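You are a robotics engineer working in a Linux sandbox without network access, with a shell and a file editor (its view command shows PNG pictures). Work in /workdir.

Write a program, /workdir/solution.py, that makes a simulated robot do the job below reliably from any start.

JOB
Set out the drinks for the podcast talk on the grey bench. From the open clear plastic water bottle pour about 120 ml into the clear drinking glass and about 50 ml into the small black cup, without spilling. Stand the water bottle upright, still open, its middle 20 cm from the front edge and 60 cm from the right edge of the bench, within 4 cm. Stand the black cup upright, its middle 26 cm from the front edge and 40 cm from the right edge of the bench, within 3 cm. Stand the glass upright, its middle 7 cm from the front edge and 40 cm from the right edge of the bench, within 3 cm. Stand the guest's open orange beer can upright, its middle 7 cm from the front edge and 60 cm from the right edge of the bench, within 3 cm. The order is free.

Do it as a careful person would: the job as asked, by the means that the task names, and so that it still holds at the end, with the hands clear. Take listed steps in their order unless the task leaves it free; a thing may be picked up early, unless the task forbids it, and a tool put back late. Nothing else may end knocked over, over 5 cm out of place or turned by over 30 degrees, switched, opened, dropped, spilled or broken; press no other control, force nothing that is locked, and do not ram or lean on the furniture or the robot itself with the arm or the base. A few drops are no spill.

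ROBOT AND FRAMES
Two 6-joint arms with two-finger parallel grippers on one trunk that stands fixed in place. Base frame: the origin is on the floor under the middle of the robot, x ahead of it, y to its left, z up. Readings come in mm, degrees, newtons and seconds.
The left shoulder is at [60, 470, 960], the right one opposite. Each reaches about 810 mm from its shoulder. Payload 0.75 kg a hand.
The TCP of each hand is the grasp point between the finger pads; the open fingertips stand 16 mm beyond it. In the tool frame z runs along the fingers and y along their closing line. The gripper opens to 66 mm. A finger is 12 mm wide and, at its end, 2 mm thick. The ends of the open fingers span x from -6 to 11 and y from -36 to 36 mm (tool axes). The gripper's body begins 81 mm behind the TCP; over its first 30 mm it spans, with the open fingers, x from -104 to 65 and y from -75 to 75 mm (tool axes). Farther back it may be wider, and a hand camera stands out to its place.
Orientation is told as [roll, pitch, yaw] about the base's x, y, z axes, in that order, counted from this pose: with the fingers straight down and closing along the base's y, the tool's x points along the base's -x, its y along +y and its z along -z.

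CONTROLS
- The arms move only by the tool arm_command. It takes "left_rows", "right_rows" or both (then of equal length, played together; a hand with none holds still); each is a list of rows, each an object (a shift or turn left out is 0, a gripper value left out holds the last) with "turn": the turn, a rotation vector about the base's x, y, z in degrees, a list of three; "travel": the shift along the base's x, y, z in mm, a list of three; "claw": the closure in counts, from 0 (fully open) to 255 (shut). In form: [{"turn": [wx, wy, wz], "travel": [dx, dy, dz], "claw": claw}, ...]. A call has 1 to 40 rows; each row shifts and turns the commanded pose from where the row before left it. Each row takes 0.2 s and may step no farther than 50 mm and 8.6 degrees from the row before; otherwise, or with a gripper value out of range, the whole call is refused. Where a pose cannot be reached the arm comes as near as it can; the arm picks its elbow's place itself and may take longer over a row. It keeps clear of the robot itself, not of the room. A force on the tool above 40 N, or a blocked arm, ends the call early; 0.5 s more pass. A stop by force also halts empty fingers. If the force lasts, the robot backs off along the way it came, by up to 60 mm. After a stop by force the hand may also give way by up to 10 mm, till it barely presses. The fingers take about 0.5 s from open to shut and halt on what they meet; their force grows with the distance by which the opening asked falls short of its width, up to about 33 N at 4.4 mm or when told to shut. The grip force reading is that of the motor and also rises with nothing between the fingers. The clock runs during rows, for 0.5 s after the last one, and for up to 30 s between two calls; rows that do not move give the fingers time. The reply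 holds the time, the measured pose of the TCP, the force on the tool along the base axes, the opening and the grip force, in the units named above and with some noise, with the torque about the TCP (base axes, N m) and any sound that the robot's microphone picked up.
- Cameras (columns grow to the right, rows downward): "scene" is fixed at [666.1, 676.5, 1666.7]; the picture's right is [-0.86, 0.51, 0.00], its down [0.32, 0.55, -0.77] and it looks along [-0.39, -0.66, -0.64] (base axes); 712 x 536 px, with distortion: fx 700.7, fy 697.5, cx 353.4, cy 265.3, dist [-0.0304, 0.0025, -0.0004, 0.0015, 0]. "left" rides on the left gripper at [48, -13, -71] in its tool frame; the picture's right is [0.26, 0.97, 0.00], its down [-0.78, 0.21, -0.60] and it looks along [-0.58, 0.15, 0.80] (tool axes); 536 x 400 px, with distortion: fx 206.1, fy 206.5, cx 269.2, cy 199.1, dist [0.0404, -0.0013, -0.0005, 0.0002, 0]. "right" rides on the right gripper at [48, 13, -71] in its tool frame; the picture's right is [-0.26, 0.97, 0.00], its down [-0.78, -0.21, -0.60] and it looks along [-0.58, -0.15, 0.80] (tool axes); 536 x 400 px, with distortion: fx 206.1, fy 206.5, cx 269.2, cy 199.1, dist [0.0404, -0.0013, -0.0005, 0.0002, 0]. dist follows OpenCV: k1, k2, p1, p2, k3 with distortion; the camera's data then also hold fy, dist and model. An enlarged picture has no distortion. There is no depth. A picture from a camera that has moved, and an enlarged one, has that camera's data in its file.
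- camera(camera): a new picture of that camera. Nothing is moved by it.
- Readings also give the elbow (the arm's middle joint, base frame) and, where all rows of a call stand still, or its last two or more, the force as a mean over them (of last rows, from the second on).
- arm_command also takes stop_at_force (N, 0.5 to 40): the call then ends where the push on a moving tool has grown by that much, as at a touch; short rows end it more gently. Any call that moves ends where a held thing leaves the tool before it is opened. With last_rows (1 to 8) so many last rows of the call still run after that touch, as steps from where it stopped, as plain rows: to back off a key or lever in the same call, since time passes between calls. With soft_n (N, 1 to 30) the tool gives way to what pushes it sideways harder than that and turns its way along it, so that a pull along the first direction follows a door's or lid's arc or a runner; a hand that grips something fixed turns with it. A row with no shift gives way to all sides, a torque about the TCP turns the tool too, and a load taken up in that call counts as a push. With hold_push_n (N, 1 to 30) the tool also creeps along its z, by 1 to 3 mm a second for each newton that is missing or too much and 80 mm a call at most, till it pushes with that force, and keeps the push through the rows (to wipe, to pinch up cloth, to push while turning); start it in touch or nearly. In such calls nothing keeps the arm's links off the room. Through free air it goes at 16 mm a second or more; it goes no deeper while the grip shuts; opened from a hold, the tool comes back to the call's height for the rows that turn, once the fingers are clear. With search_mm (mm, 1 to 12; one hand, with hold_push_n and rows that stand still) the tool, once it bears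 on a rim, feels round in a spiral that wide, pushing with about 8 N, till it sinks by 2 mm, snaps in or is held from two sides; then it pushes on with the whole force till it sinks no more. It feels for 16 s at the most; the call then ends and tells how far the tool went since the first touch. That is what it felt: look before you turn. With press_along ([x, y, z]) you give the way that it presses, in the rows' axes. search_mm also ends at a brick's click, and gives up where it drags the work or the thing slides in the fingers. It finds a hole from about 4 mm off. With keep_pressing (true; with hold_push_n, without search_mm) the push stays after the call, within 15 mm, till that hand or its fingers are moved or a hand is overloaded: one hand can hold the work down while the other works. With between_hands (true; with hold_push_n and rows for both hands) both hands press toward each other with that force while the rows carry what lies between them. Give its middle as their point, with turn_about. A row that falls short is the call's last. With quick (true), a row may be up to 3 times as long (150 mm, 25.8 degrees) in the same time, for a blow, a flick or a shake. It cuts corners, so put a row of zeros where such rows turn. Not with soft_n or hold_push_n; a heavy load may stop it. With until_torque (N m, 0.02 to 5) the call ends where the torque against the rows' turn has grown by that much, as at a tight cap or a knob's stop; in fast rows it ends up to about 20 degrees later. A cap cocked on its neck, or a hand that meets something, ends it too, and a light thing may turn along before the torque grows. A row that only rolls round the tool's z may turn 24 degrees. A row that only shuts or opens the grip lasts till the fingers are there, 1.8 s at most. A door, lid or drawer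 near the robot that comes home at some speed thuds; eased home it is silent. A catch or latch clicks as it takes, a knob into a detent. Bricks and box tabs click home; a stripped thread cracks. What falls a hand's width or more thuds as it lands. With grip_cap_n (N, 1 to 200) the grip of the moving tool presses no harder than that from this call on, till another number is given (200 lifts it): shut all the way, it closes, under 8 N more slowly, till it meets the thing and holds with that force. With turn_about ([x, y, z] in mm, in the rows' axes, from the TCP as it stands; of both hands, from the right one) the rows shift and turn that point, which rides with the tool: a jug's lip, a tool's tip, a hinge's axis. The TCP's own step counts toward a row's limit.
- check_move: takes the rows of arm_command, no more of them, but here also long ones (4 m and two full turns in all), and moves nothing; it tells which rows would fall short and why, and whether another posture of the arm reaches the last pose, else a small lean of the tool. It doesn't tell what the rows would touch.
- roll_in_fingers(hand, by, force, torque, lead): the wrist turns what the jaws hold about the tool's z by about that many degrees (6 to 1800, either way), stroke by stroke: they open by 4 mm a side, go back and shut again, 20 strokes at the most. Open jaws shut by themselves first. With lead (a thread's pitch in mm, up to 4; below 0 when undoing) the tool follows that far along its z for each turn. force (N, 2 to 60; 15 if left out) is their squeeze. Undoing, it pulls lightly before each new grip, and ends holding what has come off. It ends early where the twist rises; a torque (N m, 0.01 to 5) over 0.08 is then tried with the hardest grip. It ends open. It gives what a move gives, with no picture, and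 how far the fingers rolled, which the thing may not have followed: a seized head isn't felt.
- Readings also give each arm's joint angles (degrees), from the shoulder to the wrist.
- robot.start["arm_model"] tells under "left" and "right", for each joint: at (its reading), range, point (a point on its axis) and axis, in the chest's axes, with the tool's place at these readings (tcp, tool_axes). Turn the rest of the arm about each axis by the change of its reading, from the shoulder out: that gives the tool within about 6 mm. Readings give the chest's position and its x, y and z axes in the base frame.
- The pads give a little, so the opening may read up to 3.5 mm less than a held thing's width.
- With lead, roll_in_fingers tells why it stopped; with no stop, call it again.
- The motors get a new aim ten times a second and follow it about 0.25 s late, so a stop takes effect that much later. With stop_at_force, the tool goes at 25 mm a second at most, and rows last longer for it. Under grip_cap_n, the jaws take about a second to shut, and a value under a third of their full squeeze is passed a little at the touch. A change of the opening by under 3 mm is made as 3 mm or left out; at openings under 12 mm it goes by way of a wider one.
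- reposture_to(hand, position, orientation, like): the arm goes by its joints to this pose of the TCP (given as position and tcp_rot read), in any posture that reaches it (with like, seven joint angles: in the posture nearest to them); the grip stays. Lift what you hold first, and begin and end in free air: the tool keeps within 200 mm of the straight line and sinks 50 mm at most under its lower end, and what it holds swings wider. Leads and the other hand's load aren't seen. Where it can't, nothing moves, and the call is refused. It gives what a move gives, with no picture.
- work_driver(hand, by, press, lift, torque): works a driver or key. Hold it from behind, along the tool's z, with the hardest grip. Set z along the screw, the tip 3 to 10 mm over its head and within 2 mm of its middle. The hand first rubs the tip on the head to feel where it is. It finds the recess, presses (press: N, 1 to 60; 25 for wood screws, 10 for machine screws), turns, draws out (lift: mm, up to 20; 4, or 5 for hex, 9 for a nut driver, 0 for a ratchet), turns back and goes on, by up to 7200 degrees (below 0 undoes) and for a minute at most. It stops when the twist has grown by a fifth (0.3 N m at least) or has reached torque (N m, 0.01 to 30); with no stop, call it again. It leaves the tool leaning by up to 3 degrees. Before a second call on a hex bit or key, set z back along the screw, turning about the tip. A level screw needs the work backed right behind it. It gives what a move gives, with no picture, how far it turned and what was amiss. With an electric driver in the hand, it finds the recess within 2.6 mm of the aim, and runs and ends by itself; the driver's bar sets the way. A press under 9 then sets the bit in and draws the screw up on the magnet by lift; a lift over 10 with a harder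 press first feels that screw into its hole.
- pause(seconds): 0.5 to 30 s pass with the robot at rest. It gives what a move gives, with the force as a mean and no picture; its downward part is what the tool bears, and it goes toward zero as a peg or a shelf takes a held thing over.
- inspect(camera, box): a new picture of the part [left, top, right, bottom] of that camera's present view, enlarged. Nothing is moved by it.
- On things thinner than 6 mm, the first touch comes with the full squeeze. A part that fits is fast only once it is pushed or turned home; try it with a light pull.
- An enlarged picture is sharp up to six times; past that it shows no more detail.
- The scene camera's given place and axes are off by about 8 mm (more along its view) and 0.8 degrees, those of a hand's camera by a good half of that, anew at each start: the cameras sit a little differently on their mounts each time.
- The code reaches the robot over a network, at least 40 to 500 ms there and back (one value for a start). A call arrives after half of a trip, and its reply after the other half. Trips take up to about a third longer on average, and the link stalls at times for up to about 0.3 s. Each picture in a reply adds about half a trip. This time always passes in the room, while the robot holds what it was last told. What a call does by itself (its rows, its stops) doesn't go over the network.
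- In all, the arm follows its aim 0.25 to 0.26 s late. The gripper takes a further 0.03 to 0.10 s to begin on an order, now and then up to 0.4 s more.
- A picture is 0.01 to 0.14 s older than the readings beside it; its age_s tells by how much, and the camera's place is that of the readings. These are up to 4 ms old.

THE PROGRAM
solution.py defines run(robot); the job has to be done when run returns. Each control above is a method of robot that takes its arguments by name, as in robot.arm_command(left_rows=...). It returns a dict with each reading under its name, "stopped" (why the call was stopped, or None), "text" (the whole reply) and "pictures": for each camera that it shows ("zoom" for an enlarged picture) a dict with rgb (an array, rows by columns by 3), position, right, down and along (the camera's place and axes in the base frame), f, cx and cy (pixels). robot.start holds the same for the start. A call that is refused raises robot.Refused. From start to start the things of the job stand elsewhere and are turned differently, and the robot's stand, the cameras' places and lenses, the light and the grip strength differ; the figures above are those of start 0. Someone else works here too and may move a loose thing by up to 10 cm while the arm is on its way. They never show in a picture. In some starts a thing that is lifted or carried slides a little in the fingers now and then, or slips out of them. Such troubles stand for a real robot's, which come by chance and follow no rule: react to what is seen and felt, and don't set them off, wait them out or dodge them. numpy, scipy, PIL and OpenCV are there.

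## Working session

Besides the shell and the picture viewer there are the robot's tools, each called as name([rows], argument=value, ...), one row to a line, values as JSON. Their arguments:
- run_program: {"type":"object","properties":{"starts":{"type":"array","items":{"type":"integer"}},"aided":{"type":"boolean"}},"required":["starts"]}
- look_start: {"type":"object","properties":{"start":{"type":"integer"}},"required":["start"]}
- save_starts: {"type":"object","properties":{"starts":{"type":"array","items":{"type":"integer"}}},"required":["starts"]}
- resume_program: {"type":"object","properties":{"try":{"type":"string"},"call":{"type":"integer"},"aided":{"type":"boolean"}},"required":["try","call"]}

Start 0 reads:
time_s: 0.0
left_position: [300.1, 469.8, 1157.9]
left_tcp_rot: [0.1, 0.4, 0.1]
left_wrist_force: [0.1, -0.2, -0.3]
left_wrist_torque: [-0.03, 0.03, 0.02]
left_gripper_width: 65.9
left_grip_force: 0.1
left_joint angles: [0.1, -19.3, 0.0, 90.9, -0.1, 108.9, 0.1]
left_elbow: [17.0, 470.0, 1263.0]
right_position: [300.4, -469.9, 1158.5]
right_tcp_rot: [0.1, 0.4, -0.1]
right_wrist_force: [-0.4, -0.6, 0.3]
right_wrist_torque: [0.0, -0.03, -0.01]
right_gripper_width: 65.9
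right_grip_force: 0.0
right_joint angles: [-0.1, -19.3, 0.0, 90.7, 0.1, 109.0, 0.0]
right_elbow: [16.8, -470.1, 1263.1]
chest position: [0.0, 0.1, 960.1]
chest axes: [[1.0, 0.0, 0.0], [0.0, 1.0, 0.0], [0.0, 0.0, 1.0]]
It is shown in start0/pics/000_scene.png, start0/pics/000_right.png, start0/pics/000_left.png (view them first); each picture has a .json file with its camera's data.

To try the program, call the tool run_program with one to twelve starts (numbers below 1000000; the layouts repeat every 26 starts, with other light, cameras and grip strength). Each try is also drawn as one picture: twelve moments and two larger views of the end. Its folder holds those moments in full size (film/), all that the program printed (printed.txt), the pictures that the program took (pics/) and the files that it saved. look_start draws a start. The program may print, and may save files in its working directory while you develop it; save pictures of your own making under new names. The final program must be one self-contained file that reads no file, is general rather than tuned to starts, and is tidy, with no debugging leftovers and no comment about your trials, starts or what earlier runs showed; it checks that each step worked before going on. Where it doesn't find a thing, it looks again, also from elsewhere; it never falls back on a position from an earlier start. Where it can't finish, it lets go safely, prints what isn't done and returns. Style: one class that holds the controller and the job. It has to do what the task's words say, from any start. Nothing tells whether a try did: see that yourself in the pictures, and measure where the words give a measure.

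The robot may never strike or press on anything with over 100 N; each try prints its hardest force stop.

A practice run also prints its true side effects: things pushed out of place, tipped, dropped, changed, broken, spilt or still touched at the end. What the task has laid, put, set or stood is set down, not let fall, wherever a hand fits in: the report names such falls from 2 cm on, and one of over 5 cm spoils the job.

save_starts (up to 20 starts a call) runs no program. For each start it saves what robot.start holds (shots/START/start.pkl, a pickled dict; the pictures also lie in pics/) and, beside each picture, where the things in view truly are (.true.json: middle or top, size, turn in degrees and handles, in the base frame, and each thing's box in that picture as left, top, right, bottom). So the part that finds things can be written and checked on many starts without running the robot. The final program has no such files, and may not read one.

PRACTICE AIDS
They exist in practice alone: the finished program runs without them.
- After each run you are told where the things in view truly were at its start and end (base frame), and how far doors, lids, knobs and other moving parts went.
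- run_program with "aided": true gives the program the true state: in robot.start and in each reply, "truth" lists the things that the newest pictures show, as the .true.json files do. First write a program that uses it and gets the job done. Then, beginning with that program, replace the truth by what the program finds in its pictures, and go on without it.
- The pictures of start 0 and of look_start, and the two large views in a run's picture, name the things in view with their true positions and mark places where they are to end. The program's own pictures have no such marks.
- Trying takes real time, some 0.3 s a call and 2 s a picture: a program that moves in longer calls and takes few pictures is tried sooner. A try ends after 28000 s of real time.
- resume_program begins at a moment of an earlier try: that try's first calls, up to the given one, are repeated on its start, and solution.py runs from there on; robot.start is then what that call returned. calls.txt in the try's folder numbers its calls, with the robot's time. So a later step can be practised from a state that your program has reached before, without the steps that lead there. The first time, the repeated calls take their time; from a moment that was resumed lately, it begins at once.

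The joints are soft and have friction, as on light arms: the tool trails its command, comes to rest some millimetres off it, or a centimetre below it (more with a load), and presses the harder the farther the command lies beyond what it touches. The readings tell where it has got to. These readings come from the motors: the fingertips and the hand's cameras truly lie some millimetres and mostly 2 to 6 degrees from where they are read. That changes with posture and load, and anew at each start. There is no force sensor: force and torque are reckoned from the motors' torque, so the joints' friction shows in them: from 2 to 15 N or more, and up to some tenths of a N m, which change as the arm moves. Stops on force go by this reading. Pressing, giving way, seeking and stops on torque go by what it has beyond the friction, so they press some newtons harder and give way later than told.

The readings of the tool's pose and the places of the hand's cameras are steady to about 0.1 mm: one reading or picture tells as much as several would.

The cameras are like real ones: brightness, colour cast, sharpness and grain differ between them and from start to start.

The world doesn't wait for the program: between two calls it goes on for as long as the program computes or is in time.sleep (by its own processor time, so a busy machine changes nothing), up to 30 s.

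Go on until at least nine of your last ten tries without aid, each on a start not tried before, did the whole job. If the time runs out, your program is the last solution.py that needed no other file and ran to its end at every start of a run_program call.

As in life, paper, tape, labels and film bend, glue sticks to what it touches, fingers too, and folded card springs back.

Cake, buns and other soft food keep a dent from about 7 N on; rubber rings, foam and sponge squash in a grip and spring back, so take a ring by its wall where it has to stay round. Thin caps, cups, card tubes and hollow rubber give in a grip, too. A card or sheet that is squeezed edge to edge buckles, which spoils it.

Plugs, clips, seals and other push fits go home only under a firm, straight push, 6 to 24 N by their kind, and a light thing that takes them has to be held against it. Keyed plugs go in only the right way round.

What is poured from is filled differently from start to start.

```bash
cd /workdir; ls -laR . | head -50; cat start0/pics/*.json; nproc; free -g; python3 -c "import cv2, scipy, numpy; print(cv2.__version__, scipy.__version__, numpy.__version__)"; python3 --version
```

```text
.:
total 16
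drwxr-xr-x  4 agent agent 4096 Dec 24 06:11 .
drwxr-xr-x 22 root  root  4096 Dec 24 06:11 ..
drwxr-xr-x  2 agent agent 4096 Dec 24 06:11 pics
drwxr-xr-x  3 agent agent 4096 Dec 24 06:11 start0

./pics:
total 8
drwxr-xr-x 2 agent agent 4096 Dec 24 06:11 .
drwxr-xr-x 4 agent agent 4096 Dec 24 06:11 ..

./start0:
total 12
drwxr-xr-x 3 agent agent 4096 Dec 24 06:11 .
drwxr-xr-x 4 agent agent 4096 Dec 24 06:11 ..
drwxr-xr-x 2 agent agent 4096 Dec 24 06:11 pics

./start0/pics:
total 1104
drwxr-xr-x 2 agent agent   4096 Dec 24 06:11 .
drwxr-xr-x 3 agent agent   4096 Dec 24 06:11 ..
-rw-r--r-- 1 agent agent    273 Jan  1  1970 000_left.json
-rw-r--r-- 1 agent agent 315198 Jan  1  1970 000_left.png
-rw-r--r-- 1 agent agent    277 Jan  1  1970 000_right.json
-rw-r--r-- 1 agent agent 292925 Jan  1  1970 000_right.png
-rw-r--r-- 1 agent agent    274 Jan  1  1970 000_scene.json
-rw-r--r-- 1 agent agent 499340 Jan  1  1970 000_scene.png
{"position": [252.7, 456.5, 1229.8], "right": [-0.2585, 0.966, 0.0027], "down": [0.7802, 0.207, 0.5904], "along": [0.5698, 0.1547, -0.8071], "f": 206.1, "cx": 269.2, "cy": 199.1, "fy": 206.5, "dist": [0.0404, -0.0013, -0.0005, 0.0002, 0], "model": "radial", "age_s": 0.113}{"position": [253.0, -457.1, 1230.2], "right": [0.2569, 0.9664, -0.0005], "down": [0.7798, -0.207, 0.5908], "along": [0.5709, -0.1521, -0.8068], "f": 206.1, "cx": 269.2, "cy": 199.1, "fy": 206.5, "dist": [0.0404, -0.0013, -0.0005, 0.0002, 0], "model": "radial", "age_s": 0.101}{"position": [666.1, 676.5, 1666.7], "right": [-0.8615, 0.5077, 0.0], "down": [0.3245, 0.5507, -0.769], "along": [-0.3905, -0.6625, -0.6392], "f": 700.7, "cx": 353.4, "cy": 265.3, "fy": 697.5, "dist": [-0.0304, 0.0025, -0.0004, 0.0015, 0], "model": "radial", "age_s": 0.104}2
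               total        used        free      shared  buff/cache   available
Mem:               3           0           3           0           0           3
Swap:              0           0           0
4.12.0 1.16.1 2.3.5
Python 3.13.15
```

View /workdir/start0/pics/000_scene.png

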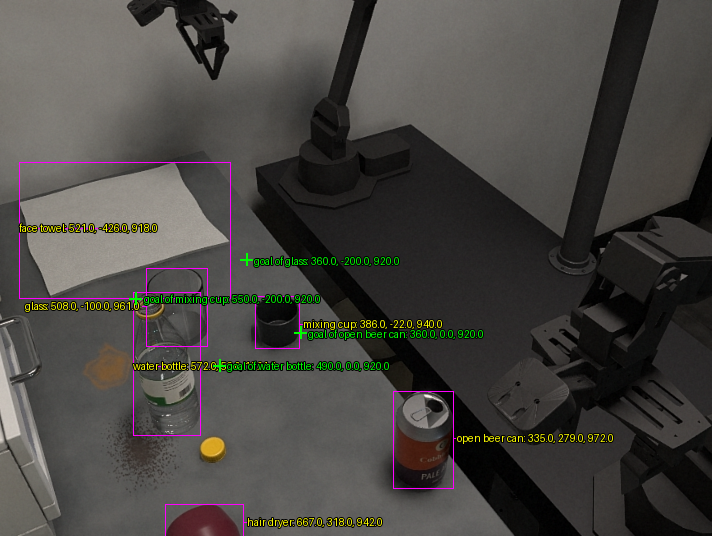

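View /workdir/start0/pics/000_right.png

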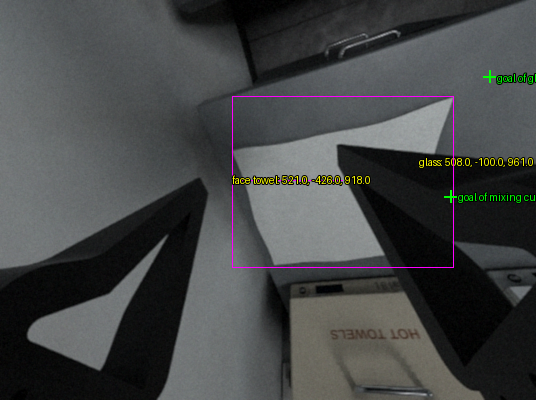

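View /workdir/start0/pics/000_left.png

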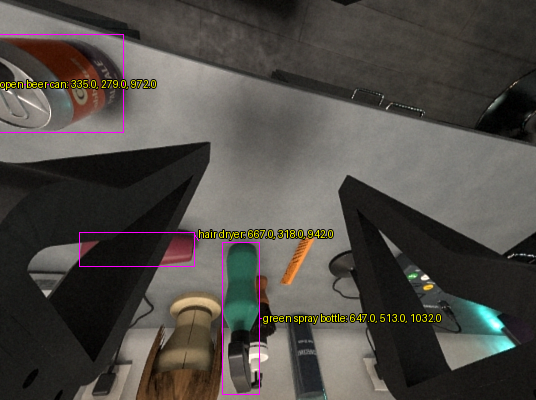

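save_starts(starts=[0,1,2,3,4,5,6,7,8,9,10,11,12])

```text
shots/0: start.pkl, pics/000_scene.true.json, pics/000_right.true.json, pics/000_left.true.json
shots/1: start.pkl, pics/000_scene.true.json, pics/000_right.true.json, pics/000_left.true.json
shots/2: start.pkl, pics/000_scene.true.json, pics/000_right.true.json, pics/000_left.true.json
shots/3: start.pkl, pics/000_scene.true.json, pics/000_right.true.json, pics/000_left.true.json
shots/4: start.pkl, pics/000_scene.true.json, pics/000_right.true.json, pics/000_left.true.json
shots/5: start.pkl, pics/000_scene.true.json, pics/000_right.true.json, pics/000_left.true.json
shots/6: start.pkl, pics/000_scene.true.json, pics/000_right.true.json, pics/000_left.true.json
shots/7: start.pkl, pics/000_scene.true.json, pics/000_right.true.json, pics/000_left.true.json
shots/8: start.pkl, pics/000_scene.true.json, pics/000_right.true.json, pics/000_left.true.json
shots/9: start.pkl, pics/000_scene.true.json, pics/000_right.true.json, pics/000_left.true.json
shots/10: start.pkl, pics/000_scene.true.json, pics/000_right.true.json, pics/000_left.true.json
shots/11: start.pkl, pics/000_scene.true.json, pics/000_right.true.json, pics/000_left.true.json
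shots/12: start.pkl, pics/000_scene.true.json, pics/000_right.true.json, pics/000_left.true.json
```

```bash
cd /workdir; ls -R shots/0; cat shots/0/pics/000_scene.true.json; python3 -c "
import pickle
d=pickle.load(open('shots/0/start.pkl','rb'))
for k,v in d.items():
    if k=='pictures':
        for c,p in v.items(): print(c,{kk:(vv if kk!='rgb' else vv.shape) for kk,vv in p.items()})
    else: print(k,repr(v))
"
```

```text
shots/0:
pics
start.pkl

shots/0/pics:
000_left.json
000_left.png
000_left.true.json
000_right.json
000_right.png
000_right.true.json
000_scene.json
000_scene.png
000_scene.true.json
{"time_s": 0.0, "things": [{"name": "water bottle", "centre": [572.0, 53.0, 1021.0], "size": [64.0, 64.0, 213.0], "yaw": 87.0, "tilt": 0, "foot_top_z": [915.0, 1128.0], "box": [133, 292, 200, 435]}, {"name": "glass", "centre": [508.0, -100.0, 961.0], "size": [80.0, 78.0, 92.0], "yaw": 32.0, "tilt": 0, "foot_top_z": [915.0, 1007.0], "box": [146, 268, 207, 346]}, {"name": "mixing cup", "centre": [386.0, -22.0, 940.0], "size": [64.0, 62.0, 50.0], "yaw": -100.0, "tilt": 0, "foot_top_z": [915.0, 965.0], "box": [255, 296, 299, 348]}, {"name": "open beer can", "centre": [335.0, 279.0, 972.0], "size": [66.0, 64.0, 115.0], "yaw": -174.0, "tilt": 0, "foot_top_z": [915.0, 1030.0], "box": [393, 391, 453, 488]}, {"name": "face towel", "centre": [521.0, -426.0, 918.0], "corners": [[667.0, -578.0, 918.0], [669.0, -276.0, 918.0], [366.0, -267.0, 918.0], [363.0, -570.0, 921.0]], "top_z": 921.0, "own_corners": [[366.0, -267.0, 918.0], [363.0, -570.0, 921.0], [667.0, -578.0, 918.0], [669.0, -276.0, 918.0]], "lies_open": 1.0, "box": [19, 162, 230, 298]}, {"name": "green spray bottle", "centre": [647.0, 513.0, 1032.0], "size": [86.0, 70.0, 234.0], "yaw": -160.0, "tilt": 0, "foot_top_z":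 [915.0, 1149.0]}, {"name": "hair dryer", "centre": [667.0, 318.0, 942.0], "size": [170.0, 195.0, 80.0], "yaw": -90.0, "tilt": 9, "foot_top_z": [883.0, 1002.0], "handles": [[714.0, 274.0, 940.0]], "box": [165, 504, 243, 540]}]}stopped None
text 'time_s: 0.0\nleft_position: [300.1, 469.8, 1157.9]\nleft_tcp_rot: [0.1, 0.4, 0.1]\nleft_wrist_force: [0.1, -0.2, -0.3]\nleft_wrist_torque: [-0.03, 0.03, 0.02]\nleft_gripper_width: 65.9\nleft_grip_force: 0.1\nleft_joint angles: [0.1, -19.3, 0.0, 90.9, -0.1, 108.9, 0.1]\nleft_elbow: [17.0, 470.0, 1263.0]\nright_position: [300.4, -469.9, 1158.5]\nright_tcp_rot: [0.1, 0.4, -0.1]\nright_wrist_force: [-0.4, -0.6, 0.3]\nright_wrist_torque: [0.0, -0.03, -0.01]\nright_gripper_width: 65.9\nright_grip_force: 0.0\nright_joint angles: [-0.1, -19.3, 0.0, 90.7, 0.1, 109.0, 0.0]\nright_elbow: [16.8, -470.1, 1263.1]\nchest position: [0.0, 0.1, 960.1]\nchest axes: [[1.0, 0.0, 0.0], [0.0, 1.0, 0.0], [0.0, 0.0, 1.0]]'
time_s 0.0
left_position [300.1, 469.8, 1157.9]
left_tcp_rot [0.1, 0.4, 0.1]
left_wrist_force [0.1, -0.2, -0.3]
left_wrist_torque [-0.03, 0.03, 0.02]
left_gripper_width 65.9
left_grip_force 0.1
left_joint angles [0.1, -19.3, 0.0, 90.9, -0.1, 108.9, 0.1]
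left_elbow [17.0, 470.0, 1263.0]
right_position [300.4, -469.9, 1158.5]
right_tcp_rot [0.1, 0.4, -0.1]
right_wrist_force [-0.4, -0.6, 0.3]
right_wrist_torque [0.0, -0.03, -0.01]
right_gripper_width 65.9
right_grip_force 0.0
right_joint angles [-0.1, -19.3, 0.0, 90.7, 0.1, 109.0, 0.0]
right_elbow [16.8, -470.1, 1263.1]
chest position [0.0, 0.1, 960.1]
chest axes [[1.0, 0.0, 0.0], [0.0, 1.0, 0.0], [0.0, 0.0, 1.0]]
scene {'position': array([ 666.1,  676.5, 1666.7]), 'right': array([-0.8615,  0.5077,  0.    ]), 'down': array([ 0.3245,  0.5507, -0.769 ]), 'along': array([-0.3905, -0.6625, -0.6392]), 'f': 700.7, 'cx': 353.4, 'cy': 265.3, 'fy': 697.5, 'dist': array([-0.0304,  0.0025, -0.0004,  0.0015,  0.    ]), 'model': 'radial', 'age_s': 0.104, 'rgb': (536, 712, 3)}
right {'position': array([ 253. , -457.1, 1230.2]), 'right': array([ 2.569e-01,  9.664e-01, -5.000e-04]), 'down': array([ 0.7798, -0.207 ,  0.5908]), 'along': array([ 0.5709, -0.1521, -0.8068]), 'f': 206.1, 'cx': 269.2, 'cy': 199.1, 'fy': 206.5, 'dist': array([ 0.0404, -0.0013, -0.0005,  0.0002,  0.    ]), 'model': 'radial', 'age_s': 0.101, 'rgb': (400, 536, 3)}
left {'position': array([ 252.7,  456.5, 1229.8]), 'right': array([-0.2585,  0.966 ,  0.0027]), 'down': array([0.7802, 0.207 , 0.5904]), 'along': array([ 0.5698,  0.1547, -0.8071]), 'f': 206.1, 'cx': 269.2, 'cy': 199.1, 'fy': 206.5, 'dist': array([ 0.0404, -0.0013, -0.0005,  0.0002,  0.    ]), 'model': 'radial', 'age_s': 0.113, 'rgb': (400, 536, 3)}
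arm_model {'left': {'at': [0.1, -19.3, 0.0, 90.87, -0.07, 108.91, 0.13], 'range': [[-175.0, 175.0], [-104.0, 70.0], [0.0, 0.0], [2.0, 178.0], [-175.0, 175.0], [-105.0, 126.0], [-175.0, 175.0]], 'point': [[60.0, 470.0, -48.1], [60.0, 470.0, 0.0], [60.0, 470.0, 0.0], [17.0, 470.1, 302.8], [206.8, 469.7, 366.1], [301.6, 469.6, 397.7], [300.8, 469.7, 293.0]], 'axis': [[0.0, 0.0, -1.0], [0.0017, 1.0, 0.0], [0.0, 0.0, 0.0], [0.0017, 1.0, 0.0], [-0.9487, 0.0016, -0.3163], [0.0013, 1.0, 0.0012], [0.0082, -0.0012, 1.0]], 'slides': [False, False, False, False, False, False, False], 'tcp': [300.1, 469.8, 198.0], 'tool_axes': [[-1.0, -0.0018, 0.0074], [-0.0018, 1.0, 0.0012], [-0.0074, 0.0012, -1.0]]}, 'right': {'at': [-0.06, -19.27, 0.0, 90.73, 0.13, 108.95, 0.01], 'range': [[-175.0, 175.0], [-104.0, 70.0], [0.0, 0.0], [2.0, 178.0], [-175.0, 175.0], [-105.0, 126.0], [-175.0, 175.0]], 'point': [[60.0, -470.0, -48.0], [60.0, -470.0, 0.0], [60.0, -470.0, 0.0], [17.2, -470.0, 302.8], [206.8, -470.2, 366.4], [301.7, -470.3, 398.2], [300.9, -470.0, 293.5]], 'axis': [[0.0, 0.0, 1.0], [0.0011, 1.0, 0.0], [0.0, 0.0, 0.0], [0.0011, 1.0, 0.0], [0.9481, -0.001, 0.318], [0.0004, 1.0, 0.0021], [-0.0073, 0.0021, -1.0]], 'slides': [False, False, False, False, False, False, False], 'tcp': [300.3, -469.8, 198.5], 'tool_axes': [[-1.0, 0.0014, 0.0065], [0.0014, 1.0, 0.0021], [-0.0065, 0.0021, -1.0]]}}
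```

save_starts(starts=[13,14,15,16,17,18,19,20,21,22,23,24,25])

```text
shots/13: start.pkl, pics/000_scene.true.json, pics/000_right.true.json, pics/000_left.true.json
shots/14: start.pkl, pics/000_scene.true.json, pics/000_right.true.json, pics/000_left.true.json
shots/15: start.pkl, pics/000_scene.true.json, pics/000_right.true.json, pics/000_left.true.json
shots/16: start.pkl, pics/000_scene.true.json, pics/000_right.true.json, pics/000_left.true.json
shots/17: start.pkl, pics/000_scene.true.json, pics/000_right.true.json, pics/000_left.true.json
shots/18: start.pkl, pics/000_scene.true.json, pics/000_right.true.json, pics/000_left.true.json
shots/19: start.pkl, pics/000_scene.true.json, pics/000_right.true.json, pics/000_left.true.json
shots/20: start.pkl, pics/000_scene.true.json, pics/000_right.true.json, pics/000_left.true.json
shots/21: start.pkl, pics/000_scene.true.json, pics/000_right.true.json, pics/000_left.true.json
shots/22: start.pkl, pics/000_scene.true.json, pics/000_right.true.json, pics/000_left.true.json
shots/23: start.pkl, pics/000_scene.true.json, pics/000_right.true.json, pics/000_left.true.json
shots/24: start.pkl, pics/000_scene.true.json, pics/000_right.true.json, pics/000_left.true.json
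shots/25: start.pkl, pics/000_scene.true.json, pics/000_right.true.json, pics/000_left.true.json
```

```bash
cd /workdir; mkdir -p dev; cat > dev/ls.py <<'E'
import pickle, json, numpy as np, cv2
ims=[]
for s in range(26):
    d=pickle.load(open(f'shots/{s}/start.pkl','rb'))
    T={}
    for c in ['scene','left','right']:
        for t in json.load(open(f'shots/{s}/pics/000_{c}.true.json'))['things']:
            T[t['name']]=t
    p=d['pictures']['scene']
    print(s, p['position'], p['along'], p['f'], d['chest position'], d['left_position'],d['right_position'])
    for n,t in T.items():
        print('    ',n,t['centre'],t.get('size'),t.get('yaw'),t.get('foot_top_z'))
    im=p['rgb'].copy(); cv2.putText(im,str(s),(10,30),0,1,(255,255,0),2); ims.append(im)
for k in range(0,26,6):
    L=ims[k:k+6]; L+= [np.zeros_like(ims[0])]*(6-len(L))
    cv2.imwrite(f'dev/m{k//6}.png',np.vstack([np.hstack(L[:3]),np.hstack(L[3:])])[...,::-1])
E
python3 dev/ls.py
```

```text
0 [ 666.1  676.5 1666.7] [-0.3905 -0.6625 -0.6392] 700.7 [0.0, 0.1, 960.1] [300.1, 469.8, 1157.9] [300.4, -469.9, 1158.5]
     water bottle [572.0, 53.0, 1021.0] [64.0, 64.0, 213.0] 87.0 [915.0, 1128.0]
     glass [508.0, -100.0, 961.0] [80.0, 78.0, 92.0] 32.0 [915.0, 1007.0]
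     mixing cup [386.0, -22.0, 940.0] [64.0, 62.0, 50.0] -100.0 [915.0, 965.0]
     open beer can [335.0, 279.0, 972.0] [66.0, 64.0, 115.0] -174.0 [915.0, 1030.0]
     face towel [521.0, -426.0, 918.0] None None None
     green spray bottle [647.0, 513.0, 1032.0] [86.0, 70.0, 234.0] -160.0 [915.0, 1149.0]
     hair dryer [667.0, 318.0, 942.0] [170.0, 195.0, 80.0] -90.0 [883.0, 1002.0]
1 [ 342.3  674.9 1850.3] [-0.0092 -0.6914 -0.7224] 700.7 [-0.1, 0.0, 960.0] [299.7, 469.9, 1158.2] [262.5, -238.4, 1214.4]
     water bottle [544.0, -47.0, 1021.0] [64.0, 64.0, 213.0] -150.0 [915.0, 1128.0]
     glass [606.0, -264.0, 961.0] [80.0, 78.0, 92.0] -96.0 [915.0, 1007.0]
     mixing cup [331.0, -169.0, 940.0] [64.0, 62.0, 50.0] 69.0 [915.0, 965.0]
     open beer can [459.0, 155.0, 972.0] [66.0, 64.0, 115.0] -23.0 [915.0, 1030.0]
     green spray bottle trigger [678.0, 424.0, 1105.0] None None None
     green spray bottle [647.0, 413.0, 1032.0] [86.0, 70.0, 234.0] -160.0 [915.0, 1149.0]
     foam windscreen [650.0, 695.0, 1126.0] [58.0, 56.0, 50.0] -90.0 [1101.0, 1151.0]
     desk microphone [650.0, 695.0, 1022.0] [110.0, 110.0, 215.0] -90.0 [915.0, 1130.0]
     cutting comb [665.0, 550.0, 917.0] [190.0, 30.0, 4.0] 0.0 [915.0, 919.0]
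2 [ 224.8  616.  1878.9] [ 0.0408 -0.6953 -0.7175] 700.7 [-0.0, -0.0, 959.9] [300.2, 470.0, 1157.7] [288.4, -303.5, 1214.6]
     water bottle [495.0, -105.0, 1021.0] [64.0, 64.0, 213.0] 134.0 [915.0, 1128.0]
     glass [510.0, -257.0, 961.0] [80.0, 78.0, 92.0] 67.0 [915.0, 1007.0]
     mixing cup [266.0, -196.0, 940.0] [64.0, 62.0, 50.0] -169.0 [915.0, 965.0]
     open beer can [410.0, 10.0, 972.0] [66.0, 64.0, 115.0] 120.0 [915.0, 1030.0]
     green spray bottle trigger [628.0, 424.0, 1105.0] None None None
     green spray bottle [598.0, 413.0, 1032.0] [86.0, 70.0, 234.0] -160.0 [915.0, 1149.0]
     foam windscreen [600.0, 695.0, 1126.0] [58.0, 56.0, 50.0] -90.0 [1101.0, 1151.0]
     cutting comb [615.0, 550.0, 917.0] [190.0, 30.0, 4.0] 0.0 [915.0, 919.0]
     desk microphone [600.0, 695.0, 1022.0] [110.0, 110.0, 215.0] -90.0 [915.0, 1130.0]
     face towel [471.0, -526.0, 918.0] None None None
     neck brush [700.0, 475.0, 980.0] [60.0, 58.0, 130.0] -90.0 [915.0, 1045.0]
     hair dryer [617.0, 218.0, 942.0] [170.0, 195.0, 80.0] -90.0 [883.0, 1002.0]
3 [-286.7 -508.7 1273.9] [ 0.7856  0.5793 -0.2173] 652.7 [-0.0, -0.1, 960.1] [300.2, 470.1, 1158.1] [261.5, -239.5, 1214.9]
     water bottle [591.0, -81.0, 1021.0] [64.0, 64.0, 213.0] -48.0 [915.0, 1128.0]
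     glass [612.0, -233.0, 961.0] [80.0, 78.0, 92.0] 45.0 [915.0, 1007.0]
     mixing cup [479.0, -292.0, 940.0] [64.0, 62.0, 50.0] 171.0 [915.0, 965.0]
     open beer can [433.0, 26.0, 972.0] [66.0, 64.0, 115.0] 74.0 [915.0, 1030.0]
     green spray bottle trigger [678.0, 424.0, 1105.0] None None None
     green spray bottle [647.0, 413.0, 1032.0] [86.0, 70.0, 234.0] -160.0 [915.0, 1149.0]
     foam windscreen [650.0, 695.0, 1126.0] [58.0, 56.0, 50.0] -90.0 [1101.0, 1151.0]
     desk microphone [650.0, 695.0, 1022.0] [110.0, 110.0, 215.0] -90.0 [915.0, 1130.0]
     cutting comb [665.0, 550.0, 917.0] [190.0, 30.0, 4.0] 0.0 [915.0, 919.0]
4 [ 403.7  672.7 1801.8] [-0.0254 -0.6794 -0.7333] 671.7 [0.1, -0.1, 960.0] [300.3, 470.4, 1158.2] [292.6, -200.7, 1214.4]
     water bottle [622.0, 48.0, 1021.0] [64.0, 64.0, 213.0] -151.0 [915.0, 1128.0]
     glass [569.0, -159.0, 961.0] [80.0, 78.0, 92.0] 9.0 [915.0, 1007.0]
     mixing cup [402.0, -166.0, 940.0] [64.0, 62.0, 50.0] 85.0 [915.0, 965.0]Traceback (most recent call last):
  File "/workdir/dev/ls.py", line 12, in <module>
    print('    ',n,t['centre'],t.get('size'),t.get('yaw'),t.get('foot_top_z'))
                   ~^^^^^^^^^^
KeyError: 'centre'
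```

```bash
cd /workdir; cat > dev/ls.py <<'E'
import pickle, json, numpy as np, cv2
ims=[]
for s in range(26):
    d=pickle.load(open(f'shots/{s}/start.pkl','rb'))
    T={}
    for c in ['scene','left','right']:
        for t in json.load(open(f'shots/{s}/pics/000_{c}.true.json'))['things']:
            T[t['name']]=t
    p=d['pictures']['scene']
    print(s, p['position'], p['along'], p['f'], d['left_position'],d['right_position'],d['right_tcp_rot'])
    print('    ','; '.join(n.split()[-1]+str([int(x) for x in T[n]['centre'][:2]]) for n in ['water bottle','glass','mixing cup','open beer can','face towel','hair dryer','green spray bottle'] if n in T and 'centre' in T[n]), [T[n]['size'] for n in ['water bottle','glass','mixing cup','open beer can'] if n in T] if s%6==0 else '', [n for n in T if n not in ['water bottle','glass','mixing cup','open beer can','face towel','hair dryer','green spray bottle','green spray bottle trigger','foam windscreen','desk microphone','cutting comb','neck brush']])
    im=p['rgb'].copy(); cv2.putText(im,str(s),(10,30),0,1,(255,255,0),2); ims.append(im)
for k in range(0,26,6):
    L=ims[k:k+6]; L+= [np.zeros_like(ims[0])]*(6-len(L))
    cv2.imwrite(f'dev/m{k//6}.png',np.vstack([np.hstack(L[:3]),np.hstack(L[3:])])[...,::-1])
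E
python3 dev/ls.py
```

```text
0 [ 666.1  676.5 1666.7] [-0.3905 -0.6625 -0.6392] 700.7 [300.1, 469.8, 1157.9] [300.4, -469.9, 1158.5] [0.1, 0.4, -0.1]
     bottle[572, 53]; glass[508, -100]; cup[386, -22]; can[335, 279]; towel[521, -426]; dryer[667, 318]; bottle[647, 513] [[64.0, 64.0, 213.0], [80.0, 78.0, 92.0], [64.0, 62.0, 50.0], [66.0, 64.0, 115.0]] []
1 [ 342.3  674.9 1850.3] [-0.0092 -0.6914 -0.7224] 700.7 [299.7, 469.9, 1158.2] [262.5, -238.4, 1214.4] [-0.4, 0.3, 0.0]
     bottle[544, -47]; glass[606, -264]; cup[331, -169]; can[459, 155]; bottle[647, 413]  []
2 [ 224.8  616.  1878.9] [ 0.0408 -0.6953 -0.7175] 700.7 [300.2, 470.0, 1157.7] [288.4, -303.5, 1214.6] [-0.4, 0.4, 0.0]
     bottle[495, -105]; glass[510, -257]; cup[266, -196]; can[410, 10]; towel[471, -526]; dryer[617, 218]; bottle[598, 413]  []
3 [-286.7 -508.7 1273.9] [ 0.7856  0.5793 -0.2173] 652.7 [300.2, 470.1, 1158.1] [261.5, -239.5, 1214.9] [-0.4, 0.3, 0.0]
     bottle[591, -81]; glass[612, -233]; cup[479, -292]; can[433, 26]; bottle[647, 413]  []
4 [ 403.7  672.7 1801.8] [-0.0254 -0.6794 -0.7333] 671.7 [300.3, 470.4, 1158.2] [292.6, -200.7, 1214.4] [-0.4, 0.3, 0.0]
     bottle[622, 48]; glass[569, -159]; cup[402, -166]; can[408, 256]; towel[521, -426]; dryer[667, 318]; bottle[648, 513]  ['work bench']
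5 [ 125.   576.  1823.2] [ 0.1816 -0.5574 -0.8101] 494.3 [300.3, 469.6, 1157.9] [279.9, -217.0, 1214.9] [-0.3, 0.3, 0.0]
     bottle[526, -39]; glass[559, -173]; cup[436, -202]; can[327, 229]; towel[521, -426]; dryer[667, 318]; bottle[648, 513]  []
6 [-111.2 1095.8 1732.9] [ 0.3166 -0.8322 -0.4552] 700.7 [299.9, 470.0, 1158.5] [271.1, -228.1, 1214.7] [-0.4, 0.3, 0.1]
     bottle[572, -99]; glass[551, -244]; cup[418, -251]; can[342, 142]; towel[471, -476]; dryer[617, 268]; bottle[597, 463] [[64.0, 64.0, 213.0], [80.0, 78.0, 92.0], [64.0, 62.0, 50.0], [66.0, 64.0, 115.0]] ['hair dryer switch']
7 [ 891.9 -480.8 1653.6] [-0.5356  0.4648 -0.7051] 565.0 [299.9, 469.9, 1157.8] [281.3, -215.2, 1215.0] [-0.3, 0.3, 0.0]
     bottle[640, -89]; glass[600, -244]; cup[449, -251]; can[401, 237]; bottle[698, 463]  []
8 [-280.4 -319.9 1459.6] [ 0.7666  0.4634 -0.4445] 682.6 [300.2, 470.0, 1157.6] [279.2, -218.1, 1214.9] [-0.3, 0.4, 0.1]
     bottle[601, -53]; glass[439, -184]; cup[315, -85]; can[380, 178]; towel[521, -426]; dryer[667, 318]; bottle[648, 513]  []
9 [ 653.7  599.3 1849. ] [-0.2765 -0.5692 -0.7743] 637.3 [300.2, 469.5, 1158.1] [262.5, -238.1, 1214.7] [-0.4, 0.3, 0.0]
     bottle[612, -137]; glass[634, -268]; cup[510, -250]; can[469, 116]  ['work bench']
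10 [ -32.2  580.6 1701.8] [ 0.441  -0.5834 -0.682 ] 605.2 [300.5, 470.3, 1157.8] [300.5, -470.5, 1158.0] [-0.1, 0.4, 0.1]
     bottle[552, 12]; glass[598, -145]; cup[410, -163]; can[364, 99]; towel[521, -426]; dryer[667, 318]; bottle[647, 513]  []
11 [-189.4 -375.4 1700. ] [ 0.5502  0.4717 -0.6891] 700.7 [300.3, 469.8, 1158.2] [291.4, -201.2, 1214.3] [-0.4, 0.4, 0.1]
     bottle[469, -51]; glass[430, -143]; cup[322, -151]; can[421, 238]; towel[471, -476]; dryer[617, 268]; bottle[598, 463]  ['hair dryer switch']
12 [ 361.7 -563.3 1830. ] [ 0.0531  0.583  -0.8107] 547.4 [300.2, 470.2, 1158.0] [306.4, -285.6, 1215.4] [-0.3, 0.3, 0.0]
     bottle[520, -55]; glass[617, -293]; cup[469, -305]; can[351, 59]; towel[521, -526]; bottle[648, 413] [[64.0, 64.0, 213.0], [80.0, 78.0, 92.0], [64.0, 62.0, 50.0], [66.0, 64.0, 115.0]] []
13 [ 681.3 -506.3 1625.5] [-0.3929  0.5699 -0.7217] 634.7 [300.7, 470.2, 1157.7] [296.9, -194.0, 1213.8] [-0.4, 0.3, -0.1]
     bottle[526, -60]; glass[388, -163]; cup[287, -74]; can[326, 245]; towel[471, -476]; dryer[617, 268]; bottle[598, 463]  ['hair dryer switch', 'lid']
14 [ 792.1 -505.7 1570. ] [-0.5271  0.5526 -0.6455] 601.3 [300.0, 470.0, 1158.0] [269.1, -230.5, 1214.3] [-0.4, 0.3, 0.0]
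     bottle[516, -51]; glass[552, -166]; cup[277, -147]; can[280, 80]; towel[471, -476]; dryer[617, 268]; bottle[597, 463]  ['hair dryer switch']
15 [ 913.7  -74.7 1906.6] [-0.5178  0.082  -0.8516] 614.5 [300.6, 469.7, 1158.0] [293.2, -298.1, 1215.0] [-0.2, 0.4, 0.0]
     bottle[556, -214]; glass[568, -346]; cup[386, -278]; can[472, 94]; bottle[648, 363]  ['work bench']
16 [-305.7 -372.8 1572.2] [ 0.7     0.4551 -0.5503] 700.7 [300.2, 469.8, 1158.2] [291.0, -202.3, 1214.4] [-0.4, 0.3, 0.1]
     bottle[470, -68]; glass[425, -218]; cup[302, -139]; can[306, 174]; towel[471, -476]; dryer[617, 268]; bottle[598, 463]  ['hair dryer switch']
17 [ 861.9 -218.6 1859.9] [-0.5299  0.163  -0.8322] 555.1 [300.6, 470.2, 1157.7] [300.4, -469.4, 1158.3] [0.1, 0.3, 0.2]
     bottle[533, -26]; glass[553, -163]; cup[357, -153]; can[440, 156]; towel[521, -476]; dryer[667, 268]; bottle[647, 463]  ['work bench']
18 [ 619.8 -538.6 1684.1] [-0.2541  0.5596 -0.7889] 700.7 [300.3, 470.2, 1157.5] [294.9, -197.3, 1214.3] [-0.2, 0.4, 0.1]
     bottle[560, -60]; glass[571, -175]; cup[331, -185]; can[353, 252]; towel[471, -476]; dryer[617, 268]; bottle[597, 463] [[64.0, 64.0, 213.0], [80.0, 78.0, 92.0], [64.0, 62.0, 50.0], [66.0, 64.0, 115.0]] ['hair dryer switch', 'lid']
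19 [ -56.8 1094.5 2277.1] [ 0.2488 -0.6527 -0.7155] 700.7 [300.1, 470.1, 1157.8] [265.1, -235.6, 1214.4] [-0.5, 0.3, 0.0]
     bottle[659, -101]; glass[543, -219]; cup[418, -259]; can[395, 130]; bottle[697, 463]  []
20 [ 301.5  663.9 1840.2] [-0.0161 -0.707  -0.7071] 700.7 [300.1, 469.7, 1158.2] [299.8, -292.1, 1215.2] [-0.3, 0.3, 0.0]
     bottle[468, -19]; glass[528, -240]; cup[309, -185]; can[279, 115]; towel[471, -476]; dryer[617, 268]; bottle[598, 463]  ['work bench', 'hair dryer switch', 'towel warmer door']
21 [ -26.9  592.6 1756.6] [ 0.3312 -0.583  -0.7419] 642.4 [300.3, 470.0, 1158.1] [286.5, -208.4, 1214.8] [-0.4, 0.2, 0.0]
     bottle[480, -40]; glass[510, -138]; cup[308, -225]; can[368, 248]; towel[471, -476]; dryer[617, 268]; bottle[597, 463]  ['hair dryer switch']
22 [-114.5 -127.2 2276.3] [ 0.326   0.1384 -0.9352] 700.7 [300.1, 470.2, 1158.4] [266.1, -234.1, 1215.1] [-0.3, 0.3, 0.0]
     bottle[538, -69]; glass[472, -251]; cup[285, -136]; can[308, 29]; dryer[617, 218]; bottle[597, 413]  []
23 [-157.3 -323.7 1652.8] [ 0.5853  0.4525 -0.6728] 700.7 [300.2, 470.1, 1158.6] [296.8, -193.7, 1213.8] [-0.3, 0.4, 0.1]
     bottle[543, 22]; glass[525, -88]; cup[367, -219]; can[396, 264]; towel[521, -426]; dryer[667, 318]; bottle[648, 513]  []
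24 [ 656.8  718.7 1669.6] [-0.3559 -0.7079 -0.6101] 700.7 [300.3, 470.3, 1158.4] [290.9, -203.4, 1214.3] [-0.4, 0.3, 0.0]
     bottle[574, 52]; glass[538, -137]; cup[379, -120]; can[369, 106]; towel[521, -426]; dryer[667, 318]; bottle[647, 513] [[64.0, 64.0, 213.0], [80.0, 78.0, 92.0], [64.0, 62.0, 50.0], [66.0, 64.0, 115.0]] []
25 [ 622.5  719.1 1621.1] [-0.3164 -0.7425 -0.5904] 700.7 [300.2, 470.4, 1158.5] [300.6, -470.0, 1158.0] [-0.1, 0.4, -0.1]
     bottle[588, -24]; glass[548, -155]; cup[328, -65]; can[463, 141]; towel[521, -426]; dryer[667, 318]; bottle[647, 513]  []
```

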